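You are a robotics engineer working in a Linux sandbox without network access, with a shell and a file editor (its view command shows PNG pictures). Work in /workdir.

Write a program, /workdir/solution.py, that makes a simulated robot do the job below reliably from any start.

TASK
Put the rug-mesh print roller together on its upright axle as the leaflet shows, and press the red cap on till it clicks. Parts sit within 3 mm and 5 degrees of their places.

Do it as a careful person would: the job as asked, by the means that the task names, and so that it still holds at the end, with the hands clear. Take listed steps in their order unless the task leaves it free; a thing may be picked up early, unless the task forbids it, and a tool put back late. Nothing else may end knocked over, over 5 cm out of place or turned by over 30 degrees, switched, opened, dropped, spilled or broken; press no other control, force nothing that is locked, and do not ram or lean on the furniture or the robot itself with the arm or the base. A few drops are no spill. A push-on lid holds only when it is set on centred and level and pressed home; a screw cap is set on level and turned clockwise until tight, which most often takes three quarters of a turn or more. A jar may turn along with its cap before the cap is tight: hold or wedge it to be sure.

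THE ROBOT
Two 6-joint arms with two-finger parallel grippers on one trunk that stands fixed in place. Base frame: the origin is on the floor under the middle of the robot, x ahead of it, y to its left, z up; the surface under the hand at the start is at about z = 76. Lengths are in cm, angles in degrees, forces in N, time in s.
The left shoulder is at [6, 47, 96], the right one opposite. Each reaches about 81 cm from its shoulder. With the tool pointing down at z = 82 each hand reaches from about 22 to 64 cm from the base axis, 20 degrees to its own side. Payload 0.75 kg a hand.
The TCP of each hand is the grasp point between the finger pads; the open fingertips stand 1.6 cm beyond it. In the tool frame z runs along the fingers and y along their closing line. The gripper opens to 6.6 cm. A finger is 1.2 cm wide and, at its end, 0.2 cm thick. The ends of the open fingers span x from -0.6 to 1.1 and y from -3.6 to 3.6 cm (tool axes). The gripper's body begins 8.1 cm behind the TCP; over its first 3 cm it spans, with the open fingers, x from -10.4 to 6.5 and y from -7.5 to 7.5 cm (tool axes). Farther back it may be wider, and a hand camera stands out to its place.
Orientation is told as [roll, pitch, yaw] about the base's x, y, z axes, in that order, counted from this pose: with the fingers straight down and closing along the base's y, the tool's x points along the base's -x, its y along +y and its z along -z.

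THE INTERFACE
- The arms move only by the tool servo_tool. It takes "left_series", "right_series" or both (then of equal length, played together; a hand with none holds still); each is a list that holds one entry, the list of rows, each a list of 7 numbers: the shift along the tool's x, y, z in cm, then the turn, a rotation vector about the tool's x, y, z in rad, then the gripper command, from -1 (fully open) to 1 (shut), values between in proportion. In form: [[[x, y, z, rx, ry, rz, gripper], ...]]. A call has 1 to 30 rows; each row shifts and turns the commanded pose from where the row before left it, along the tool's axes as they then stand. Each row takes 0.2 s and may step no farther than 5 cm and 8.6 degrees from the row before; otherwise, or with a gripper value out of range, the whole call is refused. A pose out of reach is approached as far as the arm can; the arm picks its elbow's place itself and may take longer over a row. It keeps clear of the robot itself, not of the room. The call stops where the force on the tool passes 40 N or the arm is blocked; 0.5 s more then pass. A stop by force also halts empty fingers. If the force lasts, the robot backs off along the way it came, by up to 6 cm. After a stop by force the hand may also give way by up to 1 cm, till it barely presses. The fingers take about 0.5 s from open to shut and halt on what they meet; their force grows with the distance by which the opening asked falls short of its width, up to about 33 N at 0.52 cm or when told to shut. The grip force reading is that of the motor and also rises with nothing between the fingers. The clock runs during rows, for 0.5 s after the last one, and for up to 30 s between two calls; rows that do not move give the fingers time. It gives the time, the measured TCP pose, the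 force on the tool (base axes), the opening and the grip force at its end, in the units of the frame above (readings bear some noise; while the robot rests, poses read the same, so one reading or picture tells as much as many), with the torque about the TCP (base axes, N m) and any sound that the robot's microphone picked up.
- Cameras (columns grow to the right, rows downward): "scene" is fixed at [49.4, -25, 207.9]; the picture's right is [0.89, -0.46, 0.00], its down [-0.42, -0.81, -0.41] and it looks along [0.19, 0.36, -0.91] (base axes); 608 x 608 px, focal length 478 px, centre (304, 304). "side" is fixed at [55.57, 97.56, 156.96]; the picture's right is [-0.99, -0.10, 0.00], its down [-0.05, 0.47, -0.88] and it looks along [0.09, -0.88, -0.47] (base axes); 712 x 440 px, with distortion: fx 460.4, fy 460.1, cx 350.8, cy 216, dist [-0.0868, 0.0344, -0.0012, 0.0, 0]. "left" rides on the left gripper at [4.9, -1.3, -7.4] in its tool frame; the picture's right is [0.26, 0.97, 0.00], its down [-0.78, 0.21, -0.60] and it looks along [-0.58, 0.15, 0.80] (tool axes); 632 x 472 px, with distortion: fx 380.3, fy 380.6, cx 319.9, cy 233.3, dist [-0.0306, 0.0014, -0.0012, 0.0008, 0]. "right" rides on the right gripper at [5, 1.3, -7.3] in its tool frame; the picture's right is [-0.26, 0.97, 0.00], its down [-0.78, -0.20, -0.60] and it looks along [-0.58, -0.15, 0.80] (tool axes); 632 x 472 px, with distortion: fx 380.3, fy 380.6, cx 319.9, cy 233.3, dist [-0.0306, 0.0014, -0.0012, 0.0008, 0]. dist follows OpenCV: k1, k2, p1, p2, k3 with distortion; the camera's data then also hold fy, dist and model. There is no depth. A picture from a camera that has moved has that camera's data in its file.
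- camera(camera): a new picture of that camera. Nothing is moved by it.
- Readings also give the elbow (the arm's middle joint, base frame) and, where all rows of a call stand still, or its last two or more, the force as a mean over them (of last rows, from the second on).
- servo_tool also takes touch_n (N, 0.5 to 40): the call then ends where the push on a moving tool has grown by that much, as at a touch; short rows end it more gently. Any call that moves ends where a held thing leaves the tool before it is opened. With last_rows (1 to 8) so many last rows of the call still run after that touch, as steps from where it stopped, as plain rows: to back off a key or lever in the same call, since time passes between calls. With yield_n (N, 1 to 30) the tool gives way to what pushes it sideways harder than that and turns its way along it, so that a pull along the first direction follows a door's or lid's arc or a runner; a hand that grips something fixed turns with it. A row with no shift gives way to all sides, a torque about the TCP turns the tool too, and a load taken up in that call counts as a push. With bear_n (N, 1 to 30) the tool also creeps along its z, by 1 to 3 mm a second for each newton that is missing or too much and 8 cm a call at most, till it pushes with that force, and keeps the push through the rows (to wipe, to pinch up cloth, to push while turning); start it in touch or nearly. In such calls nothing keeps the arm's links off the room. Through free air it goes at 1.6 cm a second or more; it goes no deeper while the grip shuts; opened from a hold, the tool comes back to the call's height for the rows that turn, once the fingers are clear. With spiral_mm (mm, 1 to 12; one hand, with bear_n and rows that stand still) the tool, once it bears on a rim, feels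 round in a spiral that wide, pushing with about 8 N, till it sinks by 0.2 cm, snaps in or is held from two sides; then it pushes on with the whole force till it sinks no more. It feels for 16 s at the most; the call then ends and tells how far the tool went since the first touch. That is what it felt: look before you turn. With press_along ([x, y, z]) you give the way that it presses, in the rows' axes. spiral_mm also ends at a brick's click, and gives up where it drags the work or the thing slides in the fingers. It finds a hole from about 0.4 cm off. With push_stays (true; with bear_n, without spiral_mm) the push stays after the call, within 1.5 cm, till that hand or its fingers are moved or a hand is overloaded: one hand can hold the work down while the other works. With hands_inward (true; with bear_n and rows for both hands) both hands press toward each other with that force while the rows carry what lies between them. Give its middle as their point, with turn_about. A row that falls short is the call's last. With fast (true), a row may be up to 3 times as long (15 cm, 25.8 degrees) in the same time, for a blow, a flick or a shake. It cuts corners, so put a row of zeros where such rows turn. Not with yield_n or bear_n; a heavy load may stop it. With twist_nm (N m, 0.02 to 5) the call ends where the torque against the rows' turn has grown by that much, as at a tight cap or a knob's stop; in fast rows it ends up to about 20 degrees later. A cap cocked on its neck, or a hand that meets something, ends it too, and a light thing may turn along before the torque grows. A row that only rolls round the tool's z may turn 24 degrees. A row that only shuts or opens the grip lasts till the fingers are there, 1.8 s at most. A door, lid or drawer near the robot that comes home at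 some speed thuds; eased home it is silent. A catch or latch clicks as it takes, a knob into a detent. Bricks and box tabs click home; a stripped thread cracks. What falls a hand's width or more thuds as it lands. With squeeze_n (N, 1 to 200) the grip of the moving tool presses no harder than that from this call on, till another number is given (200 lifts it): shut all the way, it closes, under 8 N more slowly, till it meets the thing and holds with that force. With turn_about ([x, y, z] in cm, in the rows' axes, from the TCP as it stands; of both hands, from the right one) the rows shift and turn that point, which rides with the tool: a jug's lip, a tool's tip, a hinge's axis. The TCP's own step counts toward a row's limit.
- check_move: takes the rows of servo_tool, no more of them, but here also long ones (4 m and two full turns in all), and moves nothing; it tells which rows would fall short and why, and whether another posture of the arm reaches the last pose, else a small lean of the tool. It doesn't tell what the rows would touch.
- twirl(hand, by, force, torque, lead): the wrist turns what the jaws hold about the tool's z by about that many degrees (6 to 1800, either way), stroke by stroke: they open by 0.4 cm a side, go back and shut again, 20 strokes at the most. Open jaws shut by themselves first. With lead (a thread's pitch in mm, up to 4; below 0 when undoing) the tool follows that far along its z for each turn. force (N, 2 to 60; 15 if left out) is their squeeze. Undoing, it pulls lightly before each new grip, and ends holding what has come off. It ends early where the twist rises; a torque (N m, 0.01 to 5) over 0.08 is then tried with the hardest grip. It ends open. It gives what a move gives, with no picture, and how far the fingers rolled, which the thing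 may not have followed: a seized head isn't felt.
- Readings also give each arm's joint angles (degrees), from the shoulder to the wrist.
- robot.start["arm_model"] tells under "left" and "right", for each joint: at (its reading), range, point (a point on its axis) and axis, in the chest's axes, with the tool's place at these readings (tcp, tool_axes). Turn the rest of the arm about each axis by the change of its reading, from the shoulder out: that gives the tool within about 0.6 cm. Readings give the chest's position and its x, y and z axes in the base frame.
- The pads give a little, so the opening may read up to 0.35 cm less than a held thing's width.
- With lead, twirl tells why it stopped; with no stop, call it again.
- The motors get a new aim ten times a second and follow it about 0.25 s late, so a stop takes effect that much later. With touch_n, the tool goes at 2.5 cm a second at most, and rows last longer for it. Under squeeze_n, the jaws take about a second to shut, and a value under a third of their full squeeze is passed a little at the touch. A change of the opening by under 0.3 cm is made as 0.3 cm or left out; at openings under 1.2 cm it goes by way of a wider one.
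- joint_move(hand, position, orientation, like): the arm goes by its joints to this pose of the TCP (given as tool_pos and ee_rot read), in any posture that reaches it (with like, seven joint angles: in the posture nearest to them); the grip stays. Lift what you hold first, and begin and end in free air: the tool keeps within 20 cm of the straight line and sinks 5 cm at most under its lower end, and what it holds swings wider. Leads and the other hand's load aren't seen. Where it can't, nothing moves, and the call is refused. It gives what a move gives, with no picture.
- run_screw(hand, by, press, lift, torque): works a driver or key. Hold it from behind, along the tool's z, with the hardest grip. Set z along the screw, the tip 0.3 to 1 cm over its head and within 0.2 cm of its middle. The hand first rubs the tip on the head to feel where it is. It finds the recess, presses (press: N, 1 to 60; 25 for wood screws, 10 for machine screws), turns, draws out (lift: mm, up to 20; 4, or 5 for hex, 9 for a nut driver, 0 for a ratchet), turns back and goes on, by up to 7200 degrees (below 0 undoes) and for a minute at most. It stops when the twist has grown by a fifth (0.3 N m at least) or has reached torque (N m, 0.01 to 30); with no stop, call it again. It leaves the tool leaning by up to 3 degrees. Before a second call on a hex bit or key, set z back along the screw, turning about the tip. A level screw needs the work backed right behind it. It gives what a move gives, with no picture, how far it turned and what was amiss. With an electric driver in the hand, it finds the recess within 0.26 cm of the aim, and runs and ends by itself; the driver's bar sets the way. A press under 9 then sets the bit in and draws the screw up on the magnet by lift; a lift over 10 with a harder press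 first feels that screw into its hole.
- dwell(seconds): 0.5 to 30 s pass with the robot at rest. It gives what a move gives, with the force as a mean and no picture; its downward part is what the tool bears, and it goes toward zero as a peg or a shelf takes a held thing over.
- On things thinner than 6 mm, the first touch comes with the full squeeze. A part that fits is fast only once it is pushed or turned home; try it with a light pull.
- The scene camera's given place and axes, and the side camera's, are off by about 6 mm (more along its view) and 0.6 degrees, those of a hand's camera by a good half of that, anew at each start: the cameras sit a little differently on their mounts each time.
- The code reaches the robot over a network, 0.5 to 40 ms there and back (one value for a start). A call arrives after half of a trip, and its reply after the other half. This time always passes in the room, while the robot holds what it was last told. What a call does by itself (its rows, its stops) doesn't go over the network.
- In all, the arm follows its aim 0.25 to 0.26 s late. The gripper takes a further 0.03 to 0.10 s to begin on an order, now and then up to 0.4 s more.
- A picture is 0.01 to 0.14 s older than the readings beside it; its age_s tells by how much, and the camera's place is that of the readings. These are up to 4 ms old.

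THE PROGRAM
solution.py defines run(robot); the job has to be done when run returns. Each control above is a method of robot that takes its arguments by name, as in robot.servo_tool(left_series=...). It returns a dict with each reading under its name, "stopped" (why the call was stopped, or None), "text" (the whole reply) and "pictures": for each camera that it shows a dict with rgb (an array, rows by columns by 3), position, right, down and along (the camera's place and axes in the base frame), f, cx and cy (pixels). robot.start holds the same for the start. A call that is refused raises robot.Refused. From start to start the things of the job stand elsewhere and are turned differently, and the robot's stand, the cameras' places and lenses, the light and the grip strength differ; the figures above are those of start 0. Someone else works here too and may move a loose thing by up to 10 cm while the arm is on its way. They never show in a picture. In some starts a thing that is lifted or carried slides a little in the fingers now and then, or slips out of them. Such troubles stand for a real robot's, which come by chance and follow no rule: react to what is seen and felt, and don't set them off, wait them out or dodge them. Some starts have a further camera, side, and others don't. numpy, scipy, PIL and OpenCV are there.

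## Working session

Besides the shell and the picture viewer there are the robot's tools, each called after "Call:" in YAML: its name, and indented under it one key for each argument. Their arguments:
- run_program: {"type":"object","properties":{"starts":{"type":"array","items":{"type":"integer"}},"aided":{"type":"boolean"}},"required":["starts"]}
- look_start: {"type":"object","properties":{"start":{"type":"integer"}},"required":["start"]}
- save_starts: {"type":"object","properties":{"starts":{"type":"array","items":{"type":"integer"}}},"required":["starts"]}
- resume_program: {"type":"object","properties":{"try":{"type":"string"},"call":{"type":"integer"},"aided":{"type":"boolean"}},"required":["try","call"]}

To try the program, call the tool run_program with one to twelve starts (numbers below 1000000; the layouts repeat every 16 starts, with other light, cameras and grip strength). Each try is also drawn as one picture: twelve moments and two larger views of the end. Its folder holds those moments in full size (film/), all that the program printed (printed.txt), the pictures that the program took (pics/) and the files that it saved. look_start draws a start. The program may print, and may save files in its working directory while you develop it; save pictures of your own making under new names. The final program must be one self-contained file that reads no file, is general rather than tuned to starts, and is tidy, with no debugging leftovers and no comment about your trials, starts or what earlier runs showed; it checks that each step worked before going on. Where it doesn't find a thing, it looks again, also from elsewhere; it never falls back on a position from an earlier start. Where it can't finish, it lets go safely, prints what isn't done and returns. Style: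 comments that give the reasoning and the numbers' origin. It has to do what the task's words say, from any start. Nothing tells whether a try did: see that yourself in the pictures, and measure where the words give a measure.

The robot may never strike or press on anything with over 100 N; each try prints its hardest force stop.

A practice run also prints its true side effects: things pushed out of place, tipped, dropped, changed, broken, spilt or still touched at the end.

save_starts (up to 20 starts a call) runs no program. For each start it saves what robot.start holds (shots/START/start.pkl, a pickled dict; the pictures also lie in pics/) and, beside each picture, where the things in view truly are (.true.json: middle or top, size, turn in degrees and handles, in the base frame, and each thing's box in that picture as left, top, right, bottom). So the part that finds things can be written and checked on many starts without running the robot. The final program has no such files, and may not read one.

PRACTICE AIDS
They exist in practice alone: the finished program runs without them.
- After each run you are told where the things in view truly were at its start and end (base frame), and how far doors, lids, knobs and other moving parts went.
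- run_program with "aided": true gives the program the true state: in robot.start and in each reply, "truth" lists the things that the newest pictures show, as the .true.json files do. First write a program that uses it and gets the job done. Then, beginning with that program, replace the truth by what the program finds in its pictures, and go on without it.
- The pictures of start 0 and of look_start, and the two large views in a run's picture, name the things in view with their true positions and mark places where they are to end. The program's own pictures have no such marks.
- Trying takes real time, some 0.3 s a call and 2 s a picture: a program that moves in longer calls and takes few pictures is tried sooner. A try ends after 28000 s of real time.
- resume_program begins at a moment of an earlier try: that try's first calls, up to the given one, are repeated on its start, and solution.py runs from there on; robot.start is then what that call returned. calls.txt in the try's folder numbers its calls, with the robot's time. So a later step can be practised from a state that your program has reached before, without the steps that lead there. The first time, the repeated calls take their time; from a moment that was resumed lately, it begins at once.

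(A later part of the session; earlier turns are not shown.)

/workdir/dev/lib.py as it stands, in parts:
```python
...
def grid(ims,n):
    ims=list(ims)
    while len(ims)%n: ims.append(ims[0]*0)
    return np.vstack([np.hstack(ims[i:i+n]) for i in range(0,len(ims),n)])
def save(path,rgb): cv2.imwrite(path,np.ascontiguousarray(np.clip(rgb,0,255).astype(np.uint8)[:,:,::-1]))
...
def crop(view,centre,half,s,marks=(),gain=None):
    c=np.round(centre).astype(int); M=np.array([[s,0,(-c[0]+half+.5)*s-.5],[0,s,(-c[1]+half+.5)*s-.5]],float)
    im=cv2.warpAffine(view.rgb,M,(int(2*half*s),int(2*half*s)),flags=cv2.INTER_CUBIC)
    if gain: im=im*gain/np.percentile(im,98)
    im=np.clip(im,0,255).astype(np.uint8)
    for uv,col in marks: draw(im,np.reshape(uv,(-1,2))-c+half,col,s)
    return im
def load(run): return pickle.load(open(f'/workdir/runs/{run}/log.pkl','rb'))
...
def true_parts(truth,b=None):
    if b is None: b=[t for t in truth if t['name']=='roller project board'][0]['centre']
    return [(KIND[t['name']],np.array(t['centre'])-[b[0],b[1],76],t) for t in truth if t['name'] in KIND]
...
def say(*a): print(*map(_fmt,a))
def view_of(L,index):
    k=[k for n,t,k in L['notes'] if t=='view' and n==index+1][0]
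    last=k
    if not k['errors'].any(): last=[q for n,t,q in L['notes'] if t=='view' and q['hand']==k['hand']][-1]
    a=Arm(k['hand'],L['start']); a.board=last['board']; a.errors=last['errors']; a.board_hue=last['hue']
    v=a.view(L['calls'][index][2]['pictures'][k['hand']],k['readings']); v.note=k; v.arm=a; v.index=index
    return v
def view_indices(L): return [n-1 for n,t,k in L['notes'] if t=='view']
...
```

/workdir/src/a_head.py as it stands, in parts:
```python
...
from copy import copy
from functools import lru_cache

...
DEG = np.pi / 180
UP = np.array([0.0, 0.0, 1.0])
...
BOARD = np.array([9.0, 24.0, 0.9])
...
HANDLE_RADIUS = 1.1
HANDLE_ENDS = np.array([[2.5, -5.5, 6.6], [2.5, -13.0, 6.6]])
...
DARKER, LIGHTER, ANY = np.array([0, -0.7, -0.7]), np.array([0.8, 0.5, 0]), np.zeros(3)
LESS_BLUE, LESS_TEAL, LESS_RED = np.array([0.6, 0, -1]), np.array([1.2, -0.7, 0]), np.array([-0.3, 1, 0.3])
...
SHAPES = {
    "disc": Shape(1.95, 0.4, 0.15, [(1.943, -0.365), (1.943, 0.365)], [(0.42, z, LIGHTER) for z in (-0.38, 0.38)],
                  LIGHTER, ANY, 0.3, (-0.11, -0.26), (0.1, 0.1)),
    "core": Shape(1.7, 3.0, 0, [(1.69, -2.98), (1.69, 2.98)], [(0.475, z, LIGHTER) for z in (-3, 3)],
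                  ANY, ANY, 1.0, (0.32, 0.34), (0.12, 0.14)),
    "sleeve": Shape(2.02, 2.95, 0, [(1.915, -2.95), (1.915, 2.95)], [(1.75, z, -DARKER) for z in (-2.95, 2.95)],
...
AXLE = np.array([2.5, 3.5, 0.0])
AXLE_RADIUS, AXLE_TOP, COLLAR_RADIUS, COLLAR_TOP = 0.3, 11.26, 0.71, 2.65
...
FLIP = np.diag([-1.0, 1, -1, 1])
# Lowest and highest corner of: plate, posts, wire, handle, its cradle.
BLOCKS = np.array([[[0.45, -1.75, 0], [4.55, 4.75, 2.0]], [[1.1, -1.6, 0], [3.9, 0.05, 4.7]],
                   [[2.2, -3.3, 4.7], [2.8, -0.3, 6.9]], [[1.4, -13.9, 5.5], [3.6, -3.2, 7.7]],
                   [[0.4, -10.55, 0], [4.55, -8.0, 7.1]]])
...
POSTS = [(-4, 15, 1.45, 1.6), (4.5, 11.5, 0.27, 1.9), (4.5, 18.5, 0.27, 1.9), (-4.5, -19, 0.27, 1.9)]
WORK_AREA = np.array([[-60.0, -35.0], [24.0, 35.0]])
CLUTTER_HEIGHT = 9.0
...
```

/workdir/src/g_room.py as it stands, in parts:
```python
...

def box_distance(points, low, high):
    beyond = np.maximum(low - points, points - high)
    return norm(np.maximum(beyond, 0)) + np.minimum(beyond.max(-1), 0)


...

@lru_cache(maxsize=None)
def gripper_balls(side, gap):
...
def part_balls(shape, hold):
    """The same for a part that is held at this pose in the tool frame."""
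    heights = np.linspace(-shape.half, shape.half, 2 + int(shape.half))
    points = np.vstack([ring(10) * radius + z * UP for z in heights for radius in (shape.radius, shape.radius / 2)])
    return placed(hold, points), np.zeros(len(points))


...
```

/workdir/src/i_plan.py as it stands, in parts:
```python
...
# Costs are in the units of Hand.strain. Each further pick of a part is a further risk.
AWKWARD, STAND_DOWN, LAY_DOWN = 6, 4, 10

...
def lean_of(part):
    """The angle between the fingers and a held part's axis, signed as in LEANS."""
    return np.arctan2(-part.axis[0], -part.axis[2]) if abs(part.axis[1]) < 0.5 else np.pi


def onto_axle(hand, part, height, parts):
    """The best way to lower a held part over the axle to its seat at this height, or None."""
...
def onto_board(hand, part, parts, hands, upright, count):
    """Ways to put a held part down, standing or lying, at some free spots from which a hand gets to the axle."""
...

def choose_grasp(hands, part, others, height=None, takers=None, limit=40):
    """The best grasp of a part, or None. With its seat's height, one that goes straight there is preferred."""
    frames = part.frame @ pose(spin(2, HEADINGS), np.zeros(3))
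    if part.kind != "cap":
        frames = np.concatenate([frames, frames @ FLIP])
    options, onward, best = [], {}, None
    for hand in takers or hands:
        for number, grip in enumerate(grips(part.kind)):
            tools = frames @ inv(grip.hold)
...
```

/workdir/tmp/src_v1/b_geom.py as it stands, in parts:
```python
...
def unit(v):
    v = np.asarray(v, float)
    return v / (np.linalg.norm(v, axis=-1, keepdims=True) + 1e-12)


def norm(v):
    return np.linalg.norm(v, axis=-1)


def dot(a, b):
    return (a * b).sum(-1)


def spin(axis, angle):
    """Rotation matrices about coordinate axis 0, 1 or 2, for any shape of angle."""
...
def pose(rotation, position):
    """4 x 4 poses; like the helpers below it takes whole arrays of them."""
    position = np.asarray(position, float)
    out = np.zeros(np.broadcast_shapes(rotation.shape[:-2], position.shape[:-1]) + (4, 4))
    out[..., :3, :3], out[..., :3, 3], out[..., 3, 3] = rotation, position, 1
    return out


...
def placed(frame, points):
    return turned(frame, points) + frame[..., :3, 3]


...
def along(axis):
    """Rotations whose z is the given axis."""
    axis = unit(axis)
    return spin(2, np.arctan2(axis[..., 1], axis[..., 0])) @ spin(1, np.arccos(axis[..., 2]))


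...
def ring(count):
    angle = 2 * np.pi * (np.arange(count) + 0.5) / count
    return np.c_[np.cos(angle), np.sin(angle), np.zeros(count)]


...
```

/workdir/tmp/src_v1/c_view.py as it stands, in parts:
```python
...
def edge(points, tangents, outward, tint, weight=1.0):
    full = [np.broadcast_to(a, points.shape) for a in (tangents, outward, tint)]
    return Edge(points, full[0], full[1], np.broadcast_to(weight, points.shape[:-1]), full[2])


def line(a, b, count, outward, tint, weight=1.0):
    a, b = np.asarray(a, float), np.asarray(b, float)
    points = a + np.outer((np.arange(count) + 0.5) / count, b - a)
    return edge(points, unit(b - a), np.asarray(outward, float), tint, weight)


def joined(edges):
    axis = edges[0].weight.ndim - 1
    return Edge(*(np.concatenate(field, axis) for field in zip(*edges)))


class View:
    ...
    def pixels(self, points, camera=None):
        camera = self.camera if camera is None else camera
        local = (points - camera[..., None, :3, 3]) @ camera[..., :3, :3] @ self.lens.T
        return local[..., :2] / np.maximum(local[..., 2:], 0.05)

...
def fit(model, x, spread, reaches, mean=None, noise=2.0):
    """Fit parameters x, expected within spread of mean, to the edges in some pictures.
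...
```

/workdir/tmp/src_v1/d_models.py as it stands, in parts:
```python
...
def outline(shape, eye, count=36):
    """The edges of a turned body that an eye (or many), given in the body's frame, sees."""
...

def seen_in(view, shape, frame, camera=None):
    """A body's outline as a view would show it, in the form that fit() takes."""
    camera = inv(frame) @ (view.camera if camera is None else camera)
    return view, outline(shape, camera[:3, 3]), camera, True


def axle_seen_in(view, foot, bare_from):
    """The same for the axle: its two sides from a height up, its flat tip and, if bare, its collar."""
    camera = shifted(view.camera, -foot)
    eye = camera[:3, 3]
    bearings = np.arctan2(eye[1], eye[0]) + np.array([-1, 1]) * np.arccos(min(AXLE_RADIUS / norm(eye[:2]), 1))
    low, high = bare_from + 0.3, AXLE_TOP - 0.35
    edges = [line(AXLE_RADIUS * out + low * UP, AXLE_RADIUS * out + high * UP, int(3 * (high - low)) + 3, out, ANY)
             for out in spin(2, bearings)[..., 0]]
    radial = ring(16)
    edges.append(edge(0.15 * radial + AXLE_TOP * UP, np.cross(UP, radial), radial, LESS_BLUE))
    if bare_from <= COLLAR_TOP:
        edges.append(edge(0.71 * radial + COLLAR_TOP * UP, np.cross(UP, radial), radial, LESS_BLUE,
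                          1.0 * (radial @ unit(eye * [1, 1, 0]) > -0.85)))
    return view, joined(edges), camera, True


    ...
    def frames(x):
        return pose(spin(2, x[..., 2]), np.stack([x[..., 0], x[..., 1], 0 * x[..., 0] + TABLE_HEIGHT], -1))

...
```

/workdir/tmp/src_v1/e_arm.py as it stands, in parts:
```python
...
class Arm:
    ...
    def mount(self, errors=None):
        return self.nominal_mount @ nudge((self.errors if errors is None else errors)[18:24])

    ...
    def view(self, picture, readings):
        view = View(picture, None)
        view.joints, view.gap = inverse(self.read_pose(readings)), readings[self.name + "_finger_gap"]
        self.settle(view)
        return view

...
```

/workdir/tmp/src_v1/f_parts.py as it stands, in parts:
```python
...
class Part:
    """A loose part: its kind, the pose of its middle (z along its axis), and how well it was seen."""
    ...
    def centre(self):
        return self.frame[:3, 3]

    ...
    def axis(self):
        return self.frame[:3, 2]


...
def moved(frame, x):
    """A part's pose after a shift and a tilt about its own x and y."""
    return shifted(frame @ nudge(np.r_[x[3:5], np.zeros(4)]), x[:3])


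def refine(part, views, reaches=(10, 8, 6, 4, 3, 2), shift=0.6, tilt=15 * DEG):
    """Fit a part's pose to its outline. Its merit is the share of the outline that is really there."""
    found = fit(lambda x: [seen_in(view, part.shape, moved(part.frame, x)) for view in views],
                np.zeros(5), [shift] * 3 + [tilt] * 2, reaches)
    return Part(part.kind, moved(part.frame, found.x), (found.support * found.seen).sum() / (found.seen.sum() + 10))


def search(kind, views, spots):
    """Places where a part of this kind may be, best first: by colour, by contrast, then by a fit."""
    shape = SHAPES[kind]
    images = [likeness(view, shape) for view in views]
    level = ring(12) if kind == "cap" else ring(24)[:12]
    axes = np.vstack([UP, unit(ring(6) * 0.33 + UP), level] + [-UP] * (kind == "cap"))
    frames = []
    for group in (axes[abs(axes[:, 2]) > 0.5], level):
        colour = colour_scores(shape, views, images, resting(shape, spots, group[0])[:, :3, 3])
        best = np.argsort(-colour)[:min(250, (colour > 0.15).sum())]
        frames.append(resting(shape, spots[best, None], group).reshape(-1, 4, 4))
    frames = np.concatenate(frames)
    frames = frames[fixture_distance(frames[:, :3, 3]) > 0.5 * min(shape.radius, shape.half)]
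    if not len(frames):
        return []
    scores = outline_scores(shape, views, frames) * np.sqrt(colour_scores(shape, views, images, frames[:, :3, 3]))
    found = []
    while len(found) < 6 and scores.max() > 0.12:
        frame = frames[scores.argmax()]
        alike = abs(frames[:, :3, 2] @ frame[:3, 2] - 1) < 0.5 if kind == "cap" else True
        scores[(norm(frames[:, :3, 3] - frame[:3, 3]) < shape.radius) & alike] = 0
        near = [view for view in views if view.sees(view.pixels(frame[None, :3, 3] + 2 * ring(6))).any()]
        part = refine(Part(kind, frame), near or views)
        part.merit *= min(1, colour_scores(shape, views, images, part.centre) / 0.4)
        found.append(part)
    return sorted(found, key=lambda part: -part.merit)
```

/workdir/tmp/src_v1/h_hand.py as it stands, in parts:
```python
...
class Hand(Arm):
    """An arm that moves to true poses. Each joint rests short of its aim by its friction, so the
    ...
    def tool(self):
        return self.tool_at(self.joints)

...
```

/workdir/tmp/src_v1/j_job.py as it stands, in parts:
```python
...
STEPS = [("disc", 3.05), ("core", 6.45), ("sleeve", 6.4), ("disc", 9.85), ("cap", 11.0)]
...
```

View /workdir/tmp/a.png

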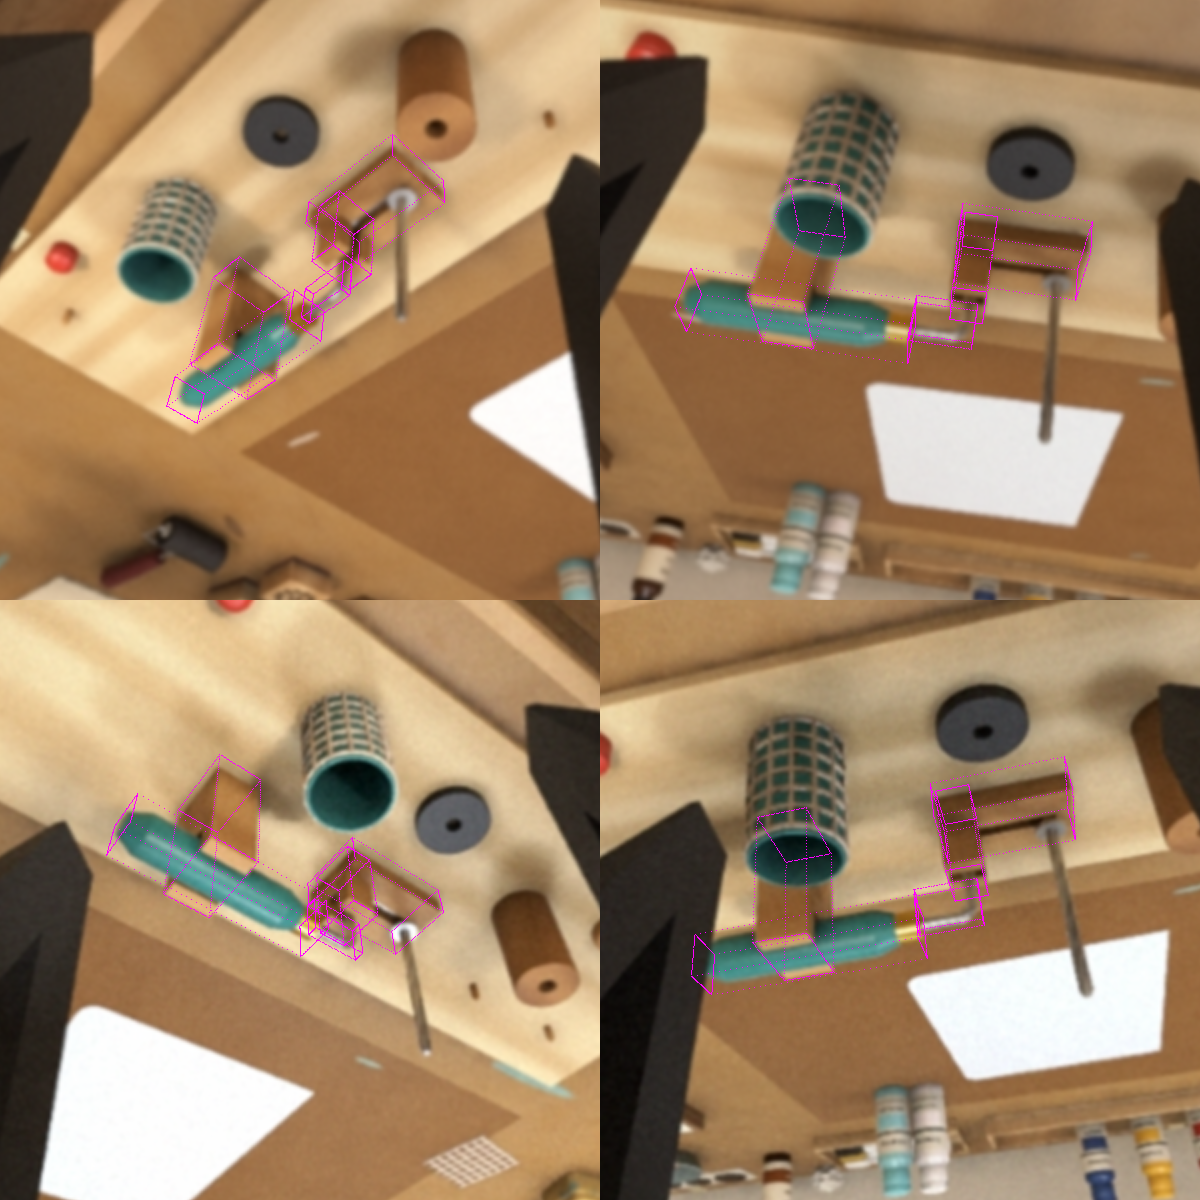

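```bash
cd /workdir && python - <<'E'
s=open('/workdir/src/a_head.py').read()
s=s.replace('''# Lowest and highest corner of: plate, posts, wire, handle, its cradle.''','''# Lowest and highest corner of: plate, posts, wire, ferrule, the handle's cradle.''')
s=s.replace("[[1.4, -13.9, 5.5], [3.6, -3.2, 7.7]]","[[2.0, -5.0, 6.1], [3.0, -3.2, 7.1]]")
open('/workdir/src/a_head.py','w').write(s)
s=open('/workdir/src/i_plan.py').read()
s+='''

def choose_part(hands, loose, stack):
    """The part to take next, its seat's height (None if it is only to be moved) and the grasp."""
    kind, height = STEPS[len(stack)]
    due = [part for part in loose if part.kind == kind]

    def cost(part, others, limit=40):
        grasp = choose_grasp(hands, part, [other for other in others if other is not part], height, limit=limit)
        return grasp.cost if grasp else limit

    def option(part, seat):
        return part, seat, choose_grasp(hands, part, [other for other in loose + stack if other is not part], seat)

    if not stack:
        # The growing stack may shut a part in. Of the discs that one goes first; others are moved.
        finished = [Part(kind, pose(np.eye(3), AXLE + z * UP)) for kind, z in STEPS[:4]]
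        later = {part: cost(part, finished[:len(finished) if part.kind == "cap" else 3], 16) for part in loose}
        due.sort(key=lambda part: -later[part])
        for part in loose:
            if part not in due[:1] and later[part] >= 16 > cost(part, loose, 16):
                return option(part, None)
    options = [option(part, height) for part in due]
    for part, seat, grasp in options:
        if grasp and grasp.cost < 16:
            return part, seat, grasp
    # Another part may stand in the way.
    for part, _, grasp in options:
        for other in sorted(loose, key=lambda other: norm(other.centre - part.centre)):
            rest = [some for some in loose + stack if some is not other]
            if other is not part and cost(part, rest, 16) < 16 and option(other, None)[2]:
                return option(other, None)
    return min(options, key=lambda found: found[2].cost if found[2] else np.inf)
'''
open('/workdir/src/i_plan.py','w').write(s)
E
cat > dev/plan.py <<'E'
exec(open('/workdir/dev/lib.py').read())
class Rb: pass
def simulate(hands,loose,s):
    stack=[]; t0=time.time(); n=0
    while len(stack)<5 and n<12:
        n+=1
        p,z,g=choose_part(hands,loose,stack); k=p.kind
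        if not g: s+='| %s NONE (%.1f %.1f)'%(k,*p.centre[:2]); break
        others=[o for o in loose+stack if o is not p]; hold=inv(g.tool)@p.frame
        if hold[2,2]>1e-6 and k!='cap': hold=hold@FLIP
        held=Part(k,hold)
        s+='| %s%s %s c%.1f b%.0f%s%s'%(k,'' if z else '*',g.hand.name[0],g.cost,lean_of(held)/DEG,' tight' if g.opening<g.width+1 else '',' ax' if g.way_out[2]<.999 else '')
        if g.direct:
            l=onto_axle(g.hand,held,z,others); s+=' d%.1f '%l.drop
            loose.remove(p); stack.append(Part(k,pose(np.eye(3),AXLE+z*UP))); continue
        l=choose_place(g.hand,held,others,hands); p.frame=l.tool@hold; s+=' ->%.0f,%.0f%s '%(*p.centre[:2],'' if p.axis[2]>.9 else 'L')
    print(s,'%.0fs'%(time.time()-t0),flush=True)
def mk(n,b):
    r=Rb(); r.start=pickle.load(open(f'/workdir/shots/{n}/start.pkl','rb'))
    hands=[Hand(r,h) for h in ('left','right')]
    for h in hands: h.board=pose(np.eye(3),[b[0],b[1],76])
    return hands
if __name__=='__main__':
  for n in map(int,sys.argv[1:]) if sys.argv[1:] else range(16):
    T=json.load(open(f'/workdir/shots/{n}/pics/000_scene.true.json')); T=T if isinstance(T,list) else T['things']
    b=[t for t in T if t['name']=='roller project board'][0]['centre']
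    loose=[]
    for k,c,t in true_parts(T):
        ax=UP
        if t['tilt']:
            tl=t['tilt']*DEG; d=np.array([np.sign(c[0]),0,0]) if abs(c[1])<24 else np.array([0,np.sign(c[1]),0])
            if t['tilt']>60: d=unit([1,.3,0]) if k!='cap' else unit([.8,.6,0])
            ax=UP*np.cos(tl)+d*np.sin(tl)
        loose.append(Part(k,pose(along(ax),c+[0,0,.02])))
    simulate(mk(n,b),loose,'%2d '%n)
E
cat >> src/i_plan.py <<'E'


def choose_place(hand, part, parts, hands):
    """Where to put a held part down so that the next grip on it is easy, or None."""
    for upright, count in ((True, 4), (False, 2)):
        best, limit = None, 40
        for way in onto_board(hand, part, parts, hands, upright, count):
            again = choose_grasp(hands, Part(part.kind, way.tool @ part.frame), parts, STEPS[-1][1],
                                 limit=limit - way.cost)
            if again:
                best, limit = way, way.cost + again.cost
        if best:
            return best
    return None
E
(OMP_NUM_THREADS=1 python dev/plan.py 0 1 2 3 4 5 6 7 > tmp/p1.txt 2>&1 & OMP_NUM_THREADS=1 python dev/plan.py 8 9 10 11 12 13 14 15 > tmp/p2.txt 2>&1; wait); cat tmp/p1.txt tmp/p2.txt
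```

```text
 0 | disc l c12.3 b52 tight ax d0.0 | core l c0.0 b22 d0.0 | sleeve l c0.1 b14 d0.0 | disc l c1.1 b14 d0.0 | cap r c4.1 b38 d0.0  20s
 1 | disc r c5.9 b38 d0.0 | core l c0.0 b22 d0.0 | sleeve l c1.2 b14 d0.0 | disc l c1.7 b14 d0.0 | cap r c3.9 b30 d0.0  35s
 2 | disc r c7.5 b30 tight ax d0.0 | core r c0.8 b22 d0.0 | sleeve l c1.8 b22 ax d0.0 | disc l c1.6 b30 d0.0 | cap r c0.9 b30 d0.0  30s
 3 | disc l c3.2 b22 d0.0 | core r c0.2 b30 d0.0 | sleeve r c0.6 b22 d0.0 | disc r c1.3 b22 d0.0 | cap r c1.5 b14 d0.0  33s
 4 | disc r c1.7 b22 d0.0 | core r c0.3 b22 d0.0 | sleeve l c0.7 b22 d0.0 | disc l c1.6 b22 d0.0 | cap r c0.5 b22 d0.0  22s
 5 | disc l c4.2 b38 d0.0 | core l c0.1 b22 d0.0 | sleeve l c0.1 b14 d0.0 | disc l c1.2 b14 d0.0 | cap l c0.5 b30 d0.0  14s
 6 | disc l c1.6 b22 d0.0 | core l c0.1 b14 d0.0 | sleeve r c0.7 b22 d0.0 | disc l c1.2 b14 d0.0 | cap r c2.2 b14 d0.0  22s
 7 | disc l c1.4 b14 d0.0 | core l c0.2 b22 d0.0 | sleeve r c11.8 b-60 ->-6,-9 | sleeve l c0.4 b30 d0.0 | disc l c1.1 b22 d0.0 | cap r c2.2 b22 d0.0  27s
 8 | disc l c1.5 b22 d0.0 | core r c0.5 b30 d0.0 | sleeve l c0.8 b22 d0.0 | disc r c1.1 b22 d0.0 | cap r c1.1 b22 d0.0  21s
 9 | disc r c7.0 b38 ax d0.0 | core l c0.1 b14 d0.0 | sleeve l c0.1 b14 d0.0 | disc l c1.1 b14 d0.0 | cap r c4.2 b38 d0.0  21s
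10 | disc r c3.2 b14 d0.0 | core l c0.5 b14 d0.0 | sleeve l c1.1 b30 d0.0 | disc l c0.9 b14 d0.0 | cap r c1.2 b22 d0.0  27s
11 | disc l c1.9 b14 d0.0 | core l c0.3 b22 d0.0 | sleeve l c0.5 b30 d0.0 | disc l c1.2 b14 d0.0 | cap r c4.3 b38 d0.0  26s
12 | disc r c6.0 b14 ->-6,-14 | disc l c2.3 b22 d0.0 | core l c0.6 b14 d0.0 | sleeve l c0.1 b22 d0.0 | disc l c1.4 b22 d0.0 | cap l c0.6 b14 d0.0  55s
13 | disc r c2.5 b14 d0.0 | core l c9.5 b-60 ->-2,21 | core l c0.3 b14 d0.0 | sleeve r c0.9 b22 d0.0 | disc l c1.2 b14 d0.0 | cap l c2.7 b30 ax d0.0  31s
14 | disc l c2.6 b22 d0.0 | core r c0.8 b22 d0.0 | sleeve l c0.8 b22 d0.0 | disc r c1.2 b22 d0.0 | cap r c15.9 b105 tight ax ->-4,9L | cap l c11.2 b45 ->-6,8 | cap r c0.1 b22 d0.0  55s
15 | disc l c1.3 b14 d0.0 | core l c7.3 b52 d0.0 | sleeve l c0.1 b14 d0.0 | disc r c0.4 b22 d0.0 | cap l c0.1 b14 d0.0  22s
```

```bash
cd /workdir && python - <<'E'
s=open('/workdir/src/i_plan.py').read()
a=s.index('def choose_part'); b=s.index('def choose_place')
s=s[:a]+'''def choose_part(hands, loose, stack):
    """The part to take next, its seat's height (None if it is only to be moved) and the grasp."""
    kind, height = STEPS[len(stack)]
    due = [part for part in loose if part.kind == kind]

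    def option(part, seat, others=loose + stack, limit=40):
        return part, seat, choose_grasp(hands, part, [other for other in others if other is not part], seat, limit)

    def cost_later(part):
        step = max(k for k, step in enumerate(STEPS) if step[0] == part.kind)
        below = [Part(kind, pose(np.eye(3), AXLE + z * UP)) for kind, z in STEPS[:step]]
        grasp = option(part, STEPS[step][1], below, HARD)[2]
        return grasp.cost if grasp else HARD

    if not stack:
        # The growing stack may shut a part in. Of the discs that one goes first; others are moved.
        later = {part: cost_later(part) for part in loose}
        due.sort(key=lambda part: -later[part])
        for part in loose:
            if later[part] >= HARD and part not in due[:1] and option(part, None, limit=HARD)[2]:
                return option(part, None)
    for part in due:
        found = option(part, height, limit=HARD)
        if found[2]:
            return found
        # Another part may stand in the way.
        for other in loose:
            rest = [some for some in loose + stack if some is not other]
            if 0 < norm(other.centre - part.centre) < 18 and option(part, height, rest, HARD)[2]:
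                found = option(other, None, limit=HARD)
                if found[2]:
                    return found
    return min([option(part, height) for part in due], key=lambda found: found[2].cost if found[2] else np.inf)


'''+s[b:]
s=s.replace("AWKWARD, STAND_DOWN, LAY_DOWN = 6, 4, 10","AWKWARD, STAND_DOWN, LAY_DOWN, HARD = 6, 4, 10, 16")
s=s.replace("height=None, takers=None, limit=40","height, limit=40, takers=None").replace("limit=limit - way.cost","limit - way.cost")
open('/workdir/src/i_plan.py','w').write(s)
E
OMP_NUM_THREADS=1 python -m cProfile -s tottime dev/plan.py 3 12 2>&1 | head -30
```

```text
 3 | disc l c3.2 b22 d0.0 | core r c0.2 b30 d0.0 | sleeve r c0.6 b22 d0.0 | disc r c1.3 b22 d0.0 | cap r c1.5 b14 d0.0  22s
12 | disc r c6.0 b14 ->-6,-14 | disc l c2.3 b22 d0.0 | core l c0.6 b14 d0.0 | sleeve l c0.1 b22 d0.0 | disc l c1.4 b22 d0.0 | cap l c0.6 b14 d0.0  36s
         9674424 function calls (9659763 primitive calls) in 58.277 seconds

   Ordered by: internal time

   ncalls  tottime  percall  cumtime  percall filename:lineno(function)
   293433   32.452    0.000   32.452    0.000 {method 'reduce' of 'numpy.ufunc' objects}
    89798    7.753    0.000   36.373    0.000 g_room.py:5(box_distance)
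   159107    4.712    0.000   17.465    0.000 _linalg.py:2623(norm)
     5701    1.842    0.000   48.870    0.009 g_room.py:21(room_distance)
    99527    1.065    0.000    1.157    0.000 b_geom.py:18(spin)
    52660    0.821    0.000    2.782    0.000 numeric.py:1556(cross)
   355452    0.788    0.000    1.233    0.000 numeric.py:1420(normalize_axis_tuple)
    13164    0.768    0.000    5.005    0.000 b_geom.py:85(forward)
    56616    0.606    0.000    0.665    0.000 shape_base.py:380(stack)
   177726    0.531    0.000    1.996    0.000 numeric.py:1482(moveaxis)
    18865    0.457    0.000    0.457    0.000 _methods.py:98(_clip)
     5609    0.450    0.000   47.472    0.008 g_room.py:63(clearance)
     6582    0.394    0.000    0.954    0.000 b_geom.py:102(inverse)
     6582    0.278    0.000    7.145    0.001 h_hand.py:45(strain)
     6582    0.252    0.000    6.775    0.001 e_arm.py:43(joints_for)
    49891    0.248    0.000   27.921    0.001 g_room.py:10(rod_distance)
     5701    0.214    0.000   13.563    0.002 g_room.py:16(fixture_distance)
    41540    0.211    0.000    0.452    0.000 b_geom.py:30(pose)
   158647    0.204    0.000   17.689    0.000 b_geom.py:10(norm)
1438515/1437196    0.187    0.000    0.188    0.000 {built-in method builtins.len}
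   710904    0.153    0.000    0.228    0.000 numeric.py:1469(<genexpr>)
    19169    0.151    0.000    0.331    0.000 _linalg.py:557(inv)
   584744    0.137    0.000    0.138    0.000 {built-in method builtins.isinstance}
```

```bash
cd /workdir && python - <<'E'
s=open('/workdir/src/g_room.py').read()
a=s.index('def box_distance'); b=s.index('@lru_cache')
s=s[:a]+'''def box_distance(coordinates, low, high):
    """Distance from a box, below zero inside of it. Points come as one array for each axis, for speed."""
    beyond = [np.maximum(a - value, value - b) for value, a, b in zip(coordinates, low, high)]
    return np.sqrt(sum(np.maximum(value, 0) ** 2 for value in beyond)) + np.minimum(reduce(np.maximum, beyond), 0)


def rod_distance(x, y, z, radius, low, high):
    """Distance from an upright cylinder on the z axis."""
    return box_distance([np.sqrt(x * x + y * y), z], [-radius, low], [radius, high])


def fixture_distance(x, y, z):
    handle = box_distance([x, y, z], HANDLE_ENDS.min(0), HANDLE_ENDS.max(0)) - HANDLE_RADIUS
    return reduce(np.minimum, [box_distance([x, y, z], *block) for block in BLOCKS], handle)


def room_distance(points, parts):
    """Distance from the table, the board and all that stands on it, the given parts included."""
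    x, y, z = np.moveaxis(points, -1, 0).copy()
    rods = POSTS + [(*AXLE[:2], AXLE_RADIUS, AXLE_TOP), (*AXLE[:2], COLLAR_RADIUS, COLLAR_TOP)]
    found = [z, box_distance([x, y, z], -BOARD, BOARD), fixture_distance(x, y, z),
             np.maximum(z - CLUTTER_HEIGHT, -box_distance([x, y], *WORK_AREA))]
    found += [rod_distance(x - a, y - b, z, radius, 0, top) for a, b, radius, top in rods]
    for part in parts:
        local = [a * x + b * y + c * z + d for a, b, c, d in inv(part.frame)[:3]]
        found.append(rod_distance(*local, part.shape.radius, -part.shape.half, part.shape.half))
    return reduce(np.minimum, found)


'''+s[b:]
open('/workdir/src/g_room.py','w').write(s)
s=open('/workdir/src/a_head.py').read().replace("import lru_cache","import lru_cache, reduce"); open('/workdir/src/a_head.py','w').write(s)
s=open('/workdir/src/b_geom.py').read()
s=s.replace('''    return v / (np.linalg.norm(v, axis=-1, keepdims=True) + 1e-12)''','''    return v / (norm(v)[..., None] + 1e-12)''').replace('''    return np.linalg.norm(v, axis=-1)''','''    return np.sqrt(dot(v, v))''').replace('''    return (a * b).sum(-1)''','''    return np.einsum("...i,...i->...", a, b)''')
open('/workdir/src/b_geom.py','w').write(s)
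s=open('/workdir/src/f_parts.py').read().replace("fixture_distance(frames[:, :3, 3])","fixture_distance(*frames[:, :3, 3].T)"); open('/workdir/src/f_parts.py','w').write(s)
E
OMP_NUM_THREADS=1 python -m cProfile -s tottime dev/plan.py 3 12 2>&1 | head -14
cat > dev/rand.py <<'E'
__name__='x'
exec(open('/workdir/dev/plan.py').read())
for seed in range(int(sys.argv[1]),int(sys.argv[2])):
    rng=np.random.default_rng(seed)
    b=[(41.5,5),(41.5,-5),(36.5,0),(41.5,0)][seed%4]
    loose=[]
    for k in ('disc','core','sleeve','disc','cap'):
        sh=SHAPES[k]
        while True:
            p=np.array([rng.uniform(-11,11),rng.uniform(-26,26),0]); ax=UP
            over=max(abs(p[0])-9,abs(p[1])-24)
            d=np.array([np.sign(p[0]),0,0]) if abs(p[0])-9>abs(p[1])-24 else np.array([0,np.sign(p[1]),0])
            if over<0: c=p+(0.9+sh.half)*UP
            elif over>sh.radius: c=p+sh.half*UP
            elif k=='disc':
                t=np.interp(over,[0,.5,1.9],[26,22,14])*DEG; ax=UP*np.cos(t)+d*np.sin(t); c=p+(1.95*np.sin(t)+.4*np.cos(t))*UP
            else:
                ax=unit(spin(2,rng.normal(0,.4))@d); c=p+d*(4 if k!='cap' else 1.2)+sh.radius*UP
            P=Part(k,pose(along(ax),c+[0,0,.02]))
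            pts=part_balls(sh,P.frame)[0]
            if fixture_distance(*pts.T).min()>0.7 and all(norm((c-o.centre)[:2])>5.5 for o in loose) and all(norm(c[:2]-q[:2])>sh.radius+q[2]+.3 for q in np.array(POSTS)) and min(norm(c[:2]+b-[6,47]),norm(c[:2]+b-[6,-47]))<64: break
        loose.append(P)
    simulate(mk(0,b),loose,'%2d '%seed)
E
(OMP_NUM_THREADS=1 nohup python dev/rand.py 0 60 > tmp/r1.txt 2>&1 &)
```

```text
 3 | disc l c3.2 b22 d0.0 | core r c0.2 b30 d0.0 | sleeve r c0.6 b22 d0.0 | disc r c1.3 b22 d0.0 | cap r c1.5 b14 d0.0  6s
12 | disc r c6.0 b14 ->-6,-14 | disc l c2.3 b22 d0.0 | core l c0.6 b14 d0.0 | sleeve l c0.1 b22 d0.0 | disc l c1.4 b22 d0.0 | cap l c0.6 b14 d0.0  11s
         8472602 function calls (8457940 primitive calls) in 17.737 seconds

   Ordered by: internal time

   ncalls  tottime  percall  cumtime  percall filename:lineno(function)
    95499    3.390    0.000    6.071    0.000 g_room.py:5(box_distance)
   326404    1.713    0.000    1.713    0.000 g_room.py:8(<genexpr>)
    99527    1.061    0.000    1.151    0.000 b_geom.py:18(spin)
     5701    0.964    0.000    8.573    0.002 g_room.py:21(room_distance)
   366854    0.828    0.000    1.291    0.000 numeric.py:1420(normalize_axis_tuple)
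    52660    0.809    0.000    2.767    0.000 numeric.py:1556(cross)
    13164    0.769    0.000    4.985    0.000 b_geom.py:85(forward)
```

```bash
cd /workdir && python - <<'E'
s=open('/workdir/src/d_models.py').read()
a=s.index('def seen_in'); b=s.index('def axle_seen_in')
s=s[:a]+'''def mesh_outline(shape, eye):
    """The sleeve from close by, where its mesh shows: the near end's rim, both sides and seven ribs."""
    radial = ring(36)
    around, end = np.cross(UP, radial), np.sign(eye[2])
    facing = 1.0 * (unit(eye - end * shape.half * UP)[2] * end > 0.15)
    edges = [edge(radius * radial + end * shape.half * UP, around, radial, tint, facing)
             for radius, tint in ((1.925, ANY), (1.77, -DARKER))]
    bearings = np.arctan2(eye[1], eye[0]) + np.array([-1, 1]) * np.arccos(min(2.05 / norm(eye[:2]), 1))
    edges += [line(2.05 * out - 2.6 * UP, 2.05 * out + 2.6 * UP, 16, out, ANY) for out in spin(2, bearings)[..., 0]]
    for k in range(-3, 4):
        # The ribs are threads of 0.19 cm, 0.906 cm apart; the last one's far edge is the sleeve's own.
        middle = 1.98 * radial + 0.906 * k * end * UP
        sight = unit(eye - middle)
        normal = unit(np.cross(around, sight))
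        normal *= np.sign(normal[:, 2:] * end)
        front = 1.0 * (dot(sight, radial) > 0.1)
        for way in (-1, 1):
            last = k == -3 and way == -1
            edges.append(edge(middle + 0.095 * way * normal, around, way * normal,
                              ANY if last else -LESS_TEAL, front * (1 if last else 0.5)))
    return joined(edges)


def seen_in(view, shape, frame, edges_of=outline):
    """A body's outline as a view would show it, in the form that fit() takes."""
    camera = inv(frame) @ view.camera
    return view, edges_of(shape, camera[:3, 3]), camera, True


'''+s[b:]
s=s.replace("edge(0.71 * radial","edge(COLLAR_RADIUS * radial")
open('/workdir/src/d_models.py','w').write(s)
s=open('/workdir/src/f_parts.py').read()
a=s.index('def refine'); b=s.index('def search')
s=s[:a]+'''def refine(part, views, shift=0.6, tilt=15 * DEG, reaches=(10, 8, 6, 4, 3, 2)):
    """Fit a part's pose to its outline. Its merit is the share of the outline that is really there."""
    spread = np.r_[shift * np.ones(3), tilt * np.ones(2)]

    def run(x, views, edges_of, reaches):
        return fit(lambda x: [seen_in(view, part.shape, moved(part.frame, x), edges_of) for view in views],
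                   x, spread, reaches, np.zeros(5))

    found = run(np.zeros(5), views, outline, reaches)
    close = [view for view in views if norm(view.camera[:3, 3] - part.centre) < 26]
    if part.kind == "sleeve" and close:
        found = run(found.x, close, mesh_outline, (4, 3, 2, 2))
    return Part(part.kind, moved(part.frame, found.x), (found.support * found.seen).sum() / (found.seen.sum() + 10))


'''+s[b:]
open('/workdir/src/f_parts.py','w').write(s)
E
cat > dev/hold.py <<'E'
exec(open('/workdir/dev/lib.py').read())
L=load(sys.argv[1]); ims=[]
for i in view_indices(L):
    k=[k for n,t,k in L['notes'] if t=='view' and n==i+1][0]
    if not k['held']: continue
    v=view_of(L,i); v.camera=v.arm.mount(); kind,fr=k['held']
    ax=fr[:3,2]*[1,0,1]; p=Part(kind,pose(along(ax),fr[:3,3]*[1,0,1]))
    if kind!=globals().get('lastk') or i-lasti>30: p0=p
    lastk=kind; lasti=i
    a=refine(p0,[v],[.15,.02,.15],0.3*DEG,(8,6,4,3,2)); b=refine(p0,[v],[.5,.03,.5],np.array([1,15])*DEG,(16,10,6,4,3,2))
    say(i,kind,'snug',a.centre,lean_of(a)/DEG,a.merit,'loose',b.centre,lean_of(b)/DEG,b.axis[1]/DEG,b.merit)
    if kind in sys.argv[2:]:
        _,e,cam,_=seen_in(v,a.shape,a.frame,mesh_outline if kind=='sleeve' else outline)
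        ims.append(crop(v,v.pixels(a.centre[None])[0],140 if kind!='cap' else 70,1.5 if kind!='cap' else 3,[(v.pixels(e.points[e.weight>0],cam),(255,0,255))]))
if ims: save('/workdir/tmp/a.png',grid(ims,3))
E
python dev/hold.py 007_start3 sleeve cap
```

```text
78 disc snug [0.30 -0.00 1.57] 22.04 0.71 loose [0.29 -0.00 1.58] 21.46 0.01 0.71
85 disc snug [0.30 -0.00 1.57] 22.04 0.75 loose [0.29 -0.00 1.59] 21.48 0.07 0.76
96 disc snug [0.30 -0.00 1.57] 22.04 0.75 loose [0.29 -0.00 1.59] 21.49 0.07 0.74
104 disc snug [0.30 -0.00 1.57] 22.03 0.74 loose [0.29 -0.00 1.60] 21.43 0.12 0.73
115 disc snug [0.31 0.00 1.58] 22.03 0.69 loose [0.29 -0.00 1.62] 21.14 0.17 0.69
142 core snug [0.20 -0.01 1.87] 30.62 0.76 loose [0.21 -0.01 1.85] 30.22 -0.30 0.80
150 core snug [0.20 -0.01 1.88] 30.67 0.73 loose [0.21 -0.01 1.86] 30.30 -0.25 0.77
159 core snug [0.19 -0.01 1.88] 30.68 0.70 loose [0.21 -0.01 1.83] 30.11 -0.24 0.75
166 core snug [0.20 -0.01 1.87] 30.62 0.76 loose [0.21 -0.01 1.85] 30.25 -0.26 0.81
176 core snug [0.22 -0.01 1.85] 30.92 0.69 loose [0.22 -0.01 1.85] 31.04 -0.21 0.71
204 sleeve snug [0.05 -0.01 2.11] 14.39 0.61 loose [0.06 -0.00 2.11] 14.94 -0.93 0.70
212 sleeve snug [0.05 -0.01 2.12] 14.46 0.62 loose [0.06 -0.00 2.13] 15.03 -0.92 0.69
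222 sleeve snug [0.05 -0.01 2.12] 14.41 0.64 loose [0.06 -0.00 2.13] 14.83 -0.85 0.72
229 sleeve snug [0.05 -0.01 2.12] 14.42 0.65 loose [0.06 -0.00 2.13] 14.86 -0.87 0.72
236 sleeve snug [0.01 -0.01 2.15] 13.19 0.67 loose [0.01 -0.01 2.11] 12.53 -0.11 0.74
267 disc snug [0.05 0.00 1.45] 21.31 0.74 loose [0.04 0.00 1.47] 21.05 0.16 0.74
270 disc snug [0.06 0.00 1.44] 21.30 0.73 loose [0.04 0.00 1.48] 20.76 0.09 0.73
281 disc snug [0.06 0.00 1.44] 21.30 0.71 loose [0.05 0.01 1.48] 20.73 0.15 0.71
288 disc snug [0.06 -0.00 1.45] 21.30 0.62 loose [0.33 -0.02 1.38] 11.52 0.01 0.35
291 disc snug [0.25 -0.01 1.23] 21.21 0.43 loose [0.30 -0.01 1.31] 15.37 0.13 0.56
323 cap snug [-0.06 -0.00 1.14] 14.60 0.59 loose [0.02 -0.00 1.02] 5.54 0.07 0.67
326 cap snug [-0.07 -0.00 1.18] 14.60 0.57 loose [-0.00 -0.00 1.09] 6.59 0.06 0.68
337 cap snug [0.00 -0.00 1.11] 14.61 0.52 loose [0.11 0.01 0.93] 6.09 -0.02 0.62
343 cap snug [0.01 0.00 1.10] 14.62 0.56 loose [-0.09 -0.00 1.21] 6.74 0.05 0.60
345 cap snug [0.04 0.00 1.00] 14.62 0.60 loose [0.15 0.01 0.82] 10.68 -0.02 0.62
```

View /workdir/tmp/a.png

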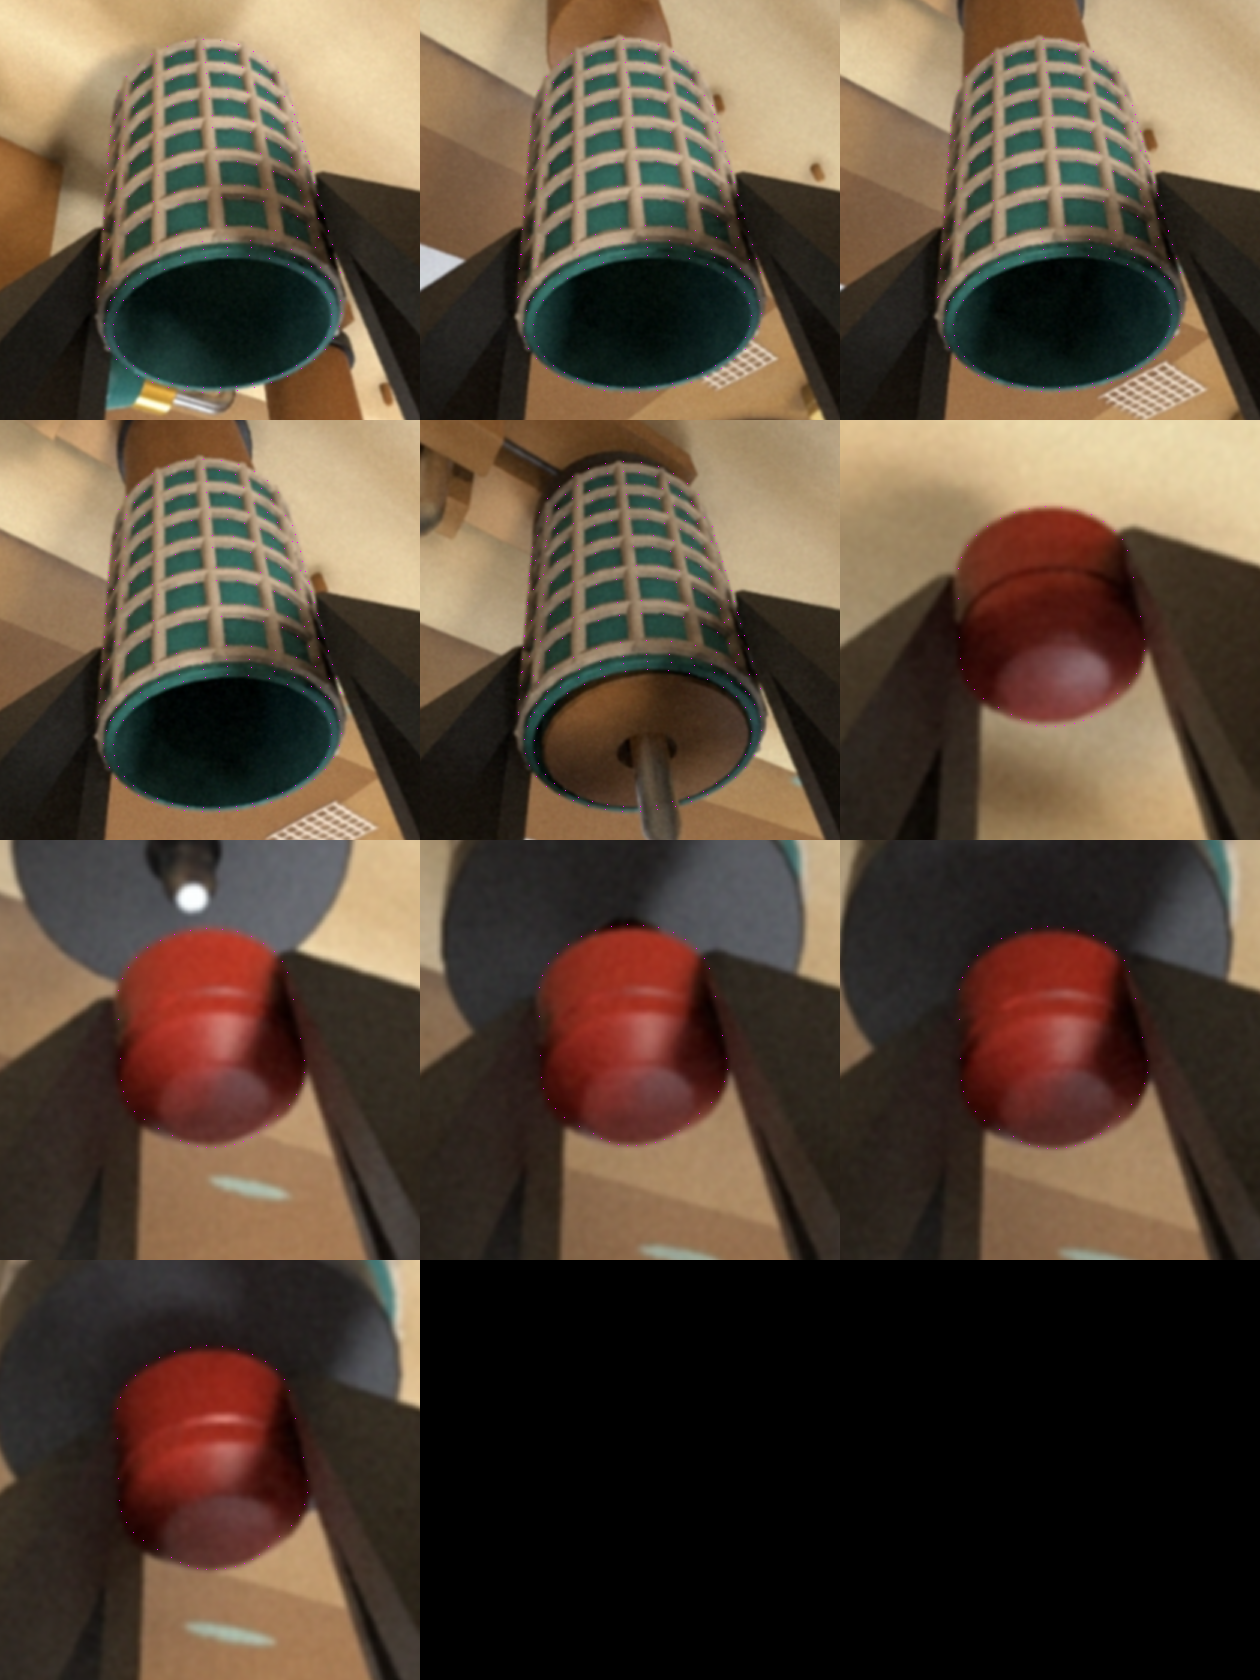

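```bash
cd /workdir && cat tmp/r1.txt | cut -c1-250; python - <<'E'
exec(open('/workdir/dev/lib.py').read())
L=load('007_start3'); ims=[]
for i in view_indices(L):
    if i in (323,326,337) or 300<i<320 or i>346:
        v=view_of(L,i); k=v.note
        c=placed(v.tool,k['held'][1][:3,3]) if k['held'] else np.array([-7.42,-14.74,1.7]) if i<320 else np.array([2.9,3.6,11.1])
        d=norm(c-v.camera[:3,3]); h=int(600/d)
        ims.append(cv2.resize(crop(v,v.pixels(c[None])[0],h,400/(2*h),gain=250),(400,400))); print(i,d)
save('/workdir/tmp/a.png',grid(ims,4))
E
```

```text
 0 | disc r c4.7 b38 d0.0 | core l c0.1 b14 d0.0 | sleeve l c0.2 b14 d0.0 | disc r c3.5 b38 d0.0 | cap l c1.0 b14 d0.0  4s
 1 | disc r c7.3 b5 ->-4,4 | disc l c2.7 b22 d0.0 | core l c2.0 b22 d0.0 | sleeve r c0.4 b22 d0.0 | disc r c1.3 b22 d0.0 | cap r c12.6 b-90 ->-4,-2L | cap r c11.2 b45 ->-3,10 | cap r c0.5 b30 d0.0  25s
 2 | disc l c1.7 b22 d0.0 | core r c0.9 b22 d0.0 | sleeve r c2.1 b14 d0.0 | disc l c1.2 b14 d0.0 | cap r c1.6 b14 d0.0  3s
 3 | disc r c3.9 b22 d0.0 | core l c0.0 b22 d0.0 | sleeve r c2.0 b22 d0.0 | disc r c2.5 b30 d0.0 | cap l c0.6 b22 d0.0  4s
 4 | disc l c2.2 b30 d0.0 | core r c10.5 b-60 ->-6,-14 | core l c0.5 b30 d0.0 | sleeve l c0.4 b14 d0.0 | disc l c1.4 b14 d0.0 | cap l c1.5 b22 ax d0.0  4s
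 5 | disc r c3.4 b22 ax d0.0 | core r c5.7 b45 d0.0 | sleeve r c5.6 b52 d0.0 | disc l c1.6 b22 d0.0 | cap l c12.1 b-90 ->-3,10L | cap l c10.5 b45 ->-6,8 | cap r c0.1 b22 d0.0  23s
 6 | disc l c1.6 b14 d0.0 | core l c0.0 b22 d0.0 | sleeve r c1.1 b22 d0.0 | disc l c1.2 b22 d0.0 | cap l c2.1 b14 d0.0  2s
304 18.90934261111571
307 19.243508276968946
314 13.711449231874376
323 10.505769885416582
326 10.461439218999418
337 10.493072365158167
351 14.399988957245132
355 16.92449451837625
```

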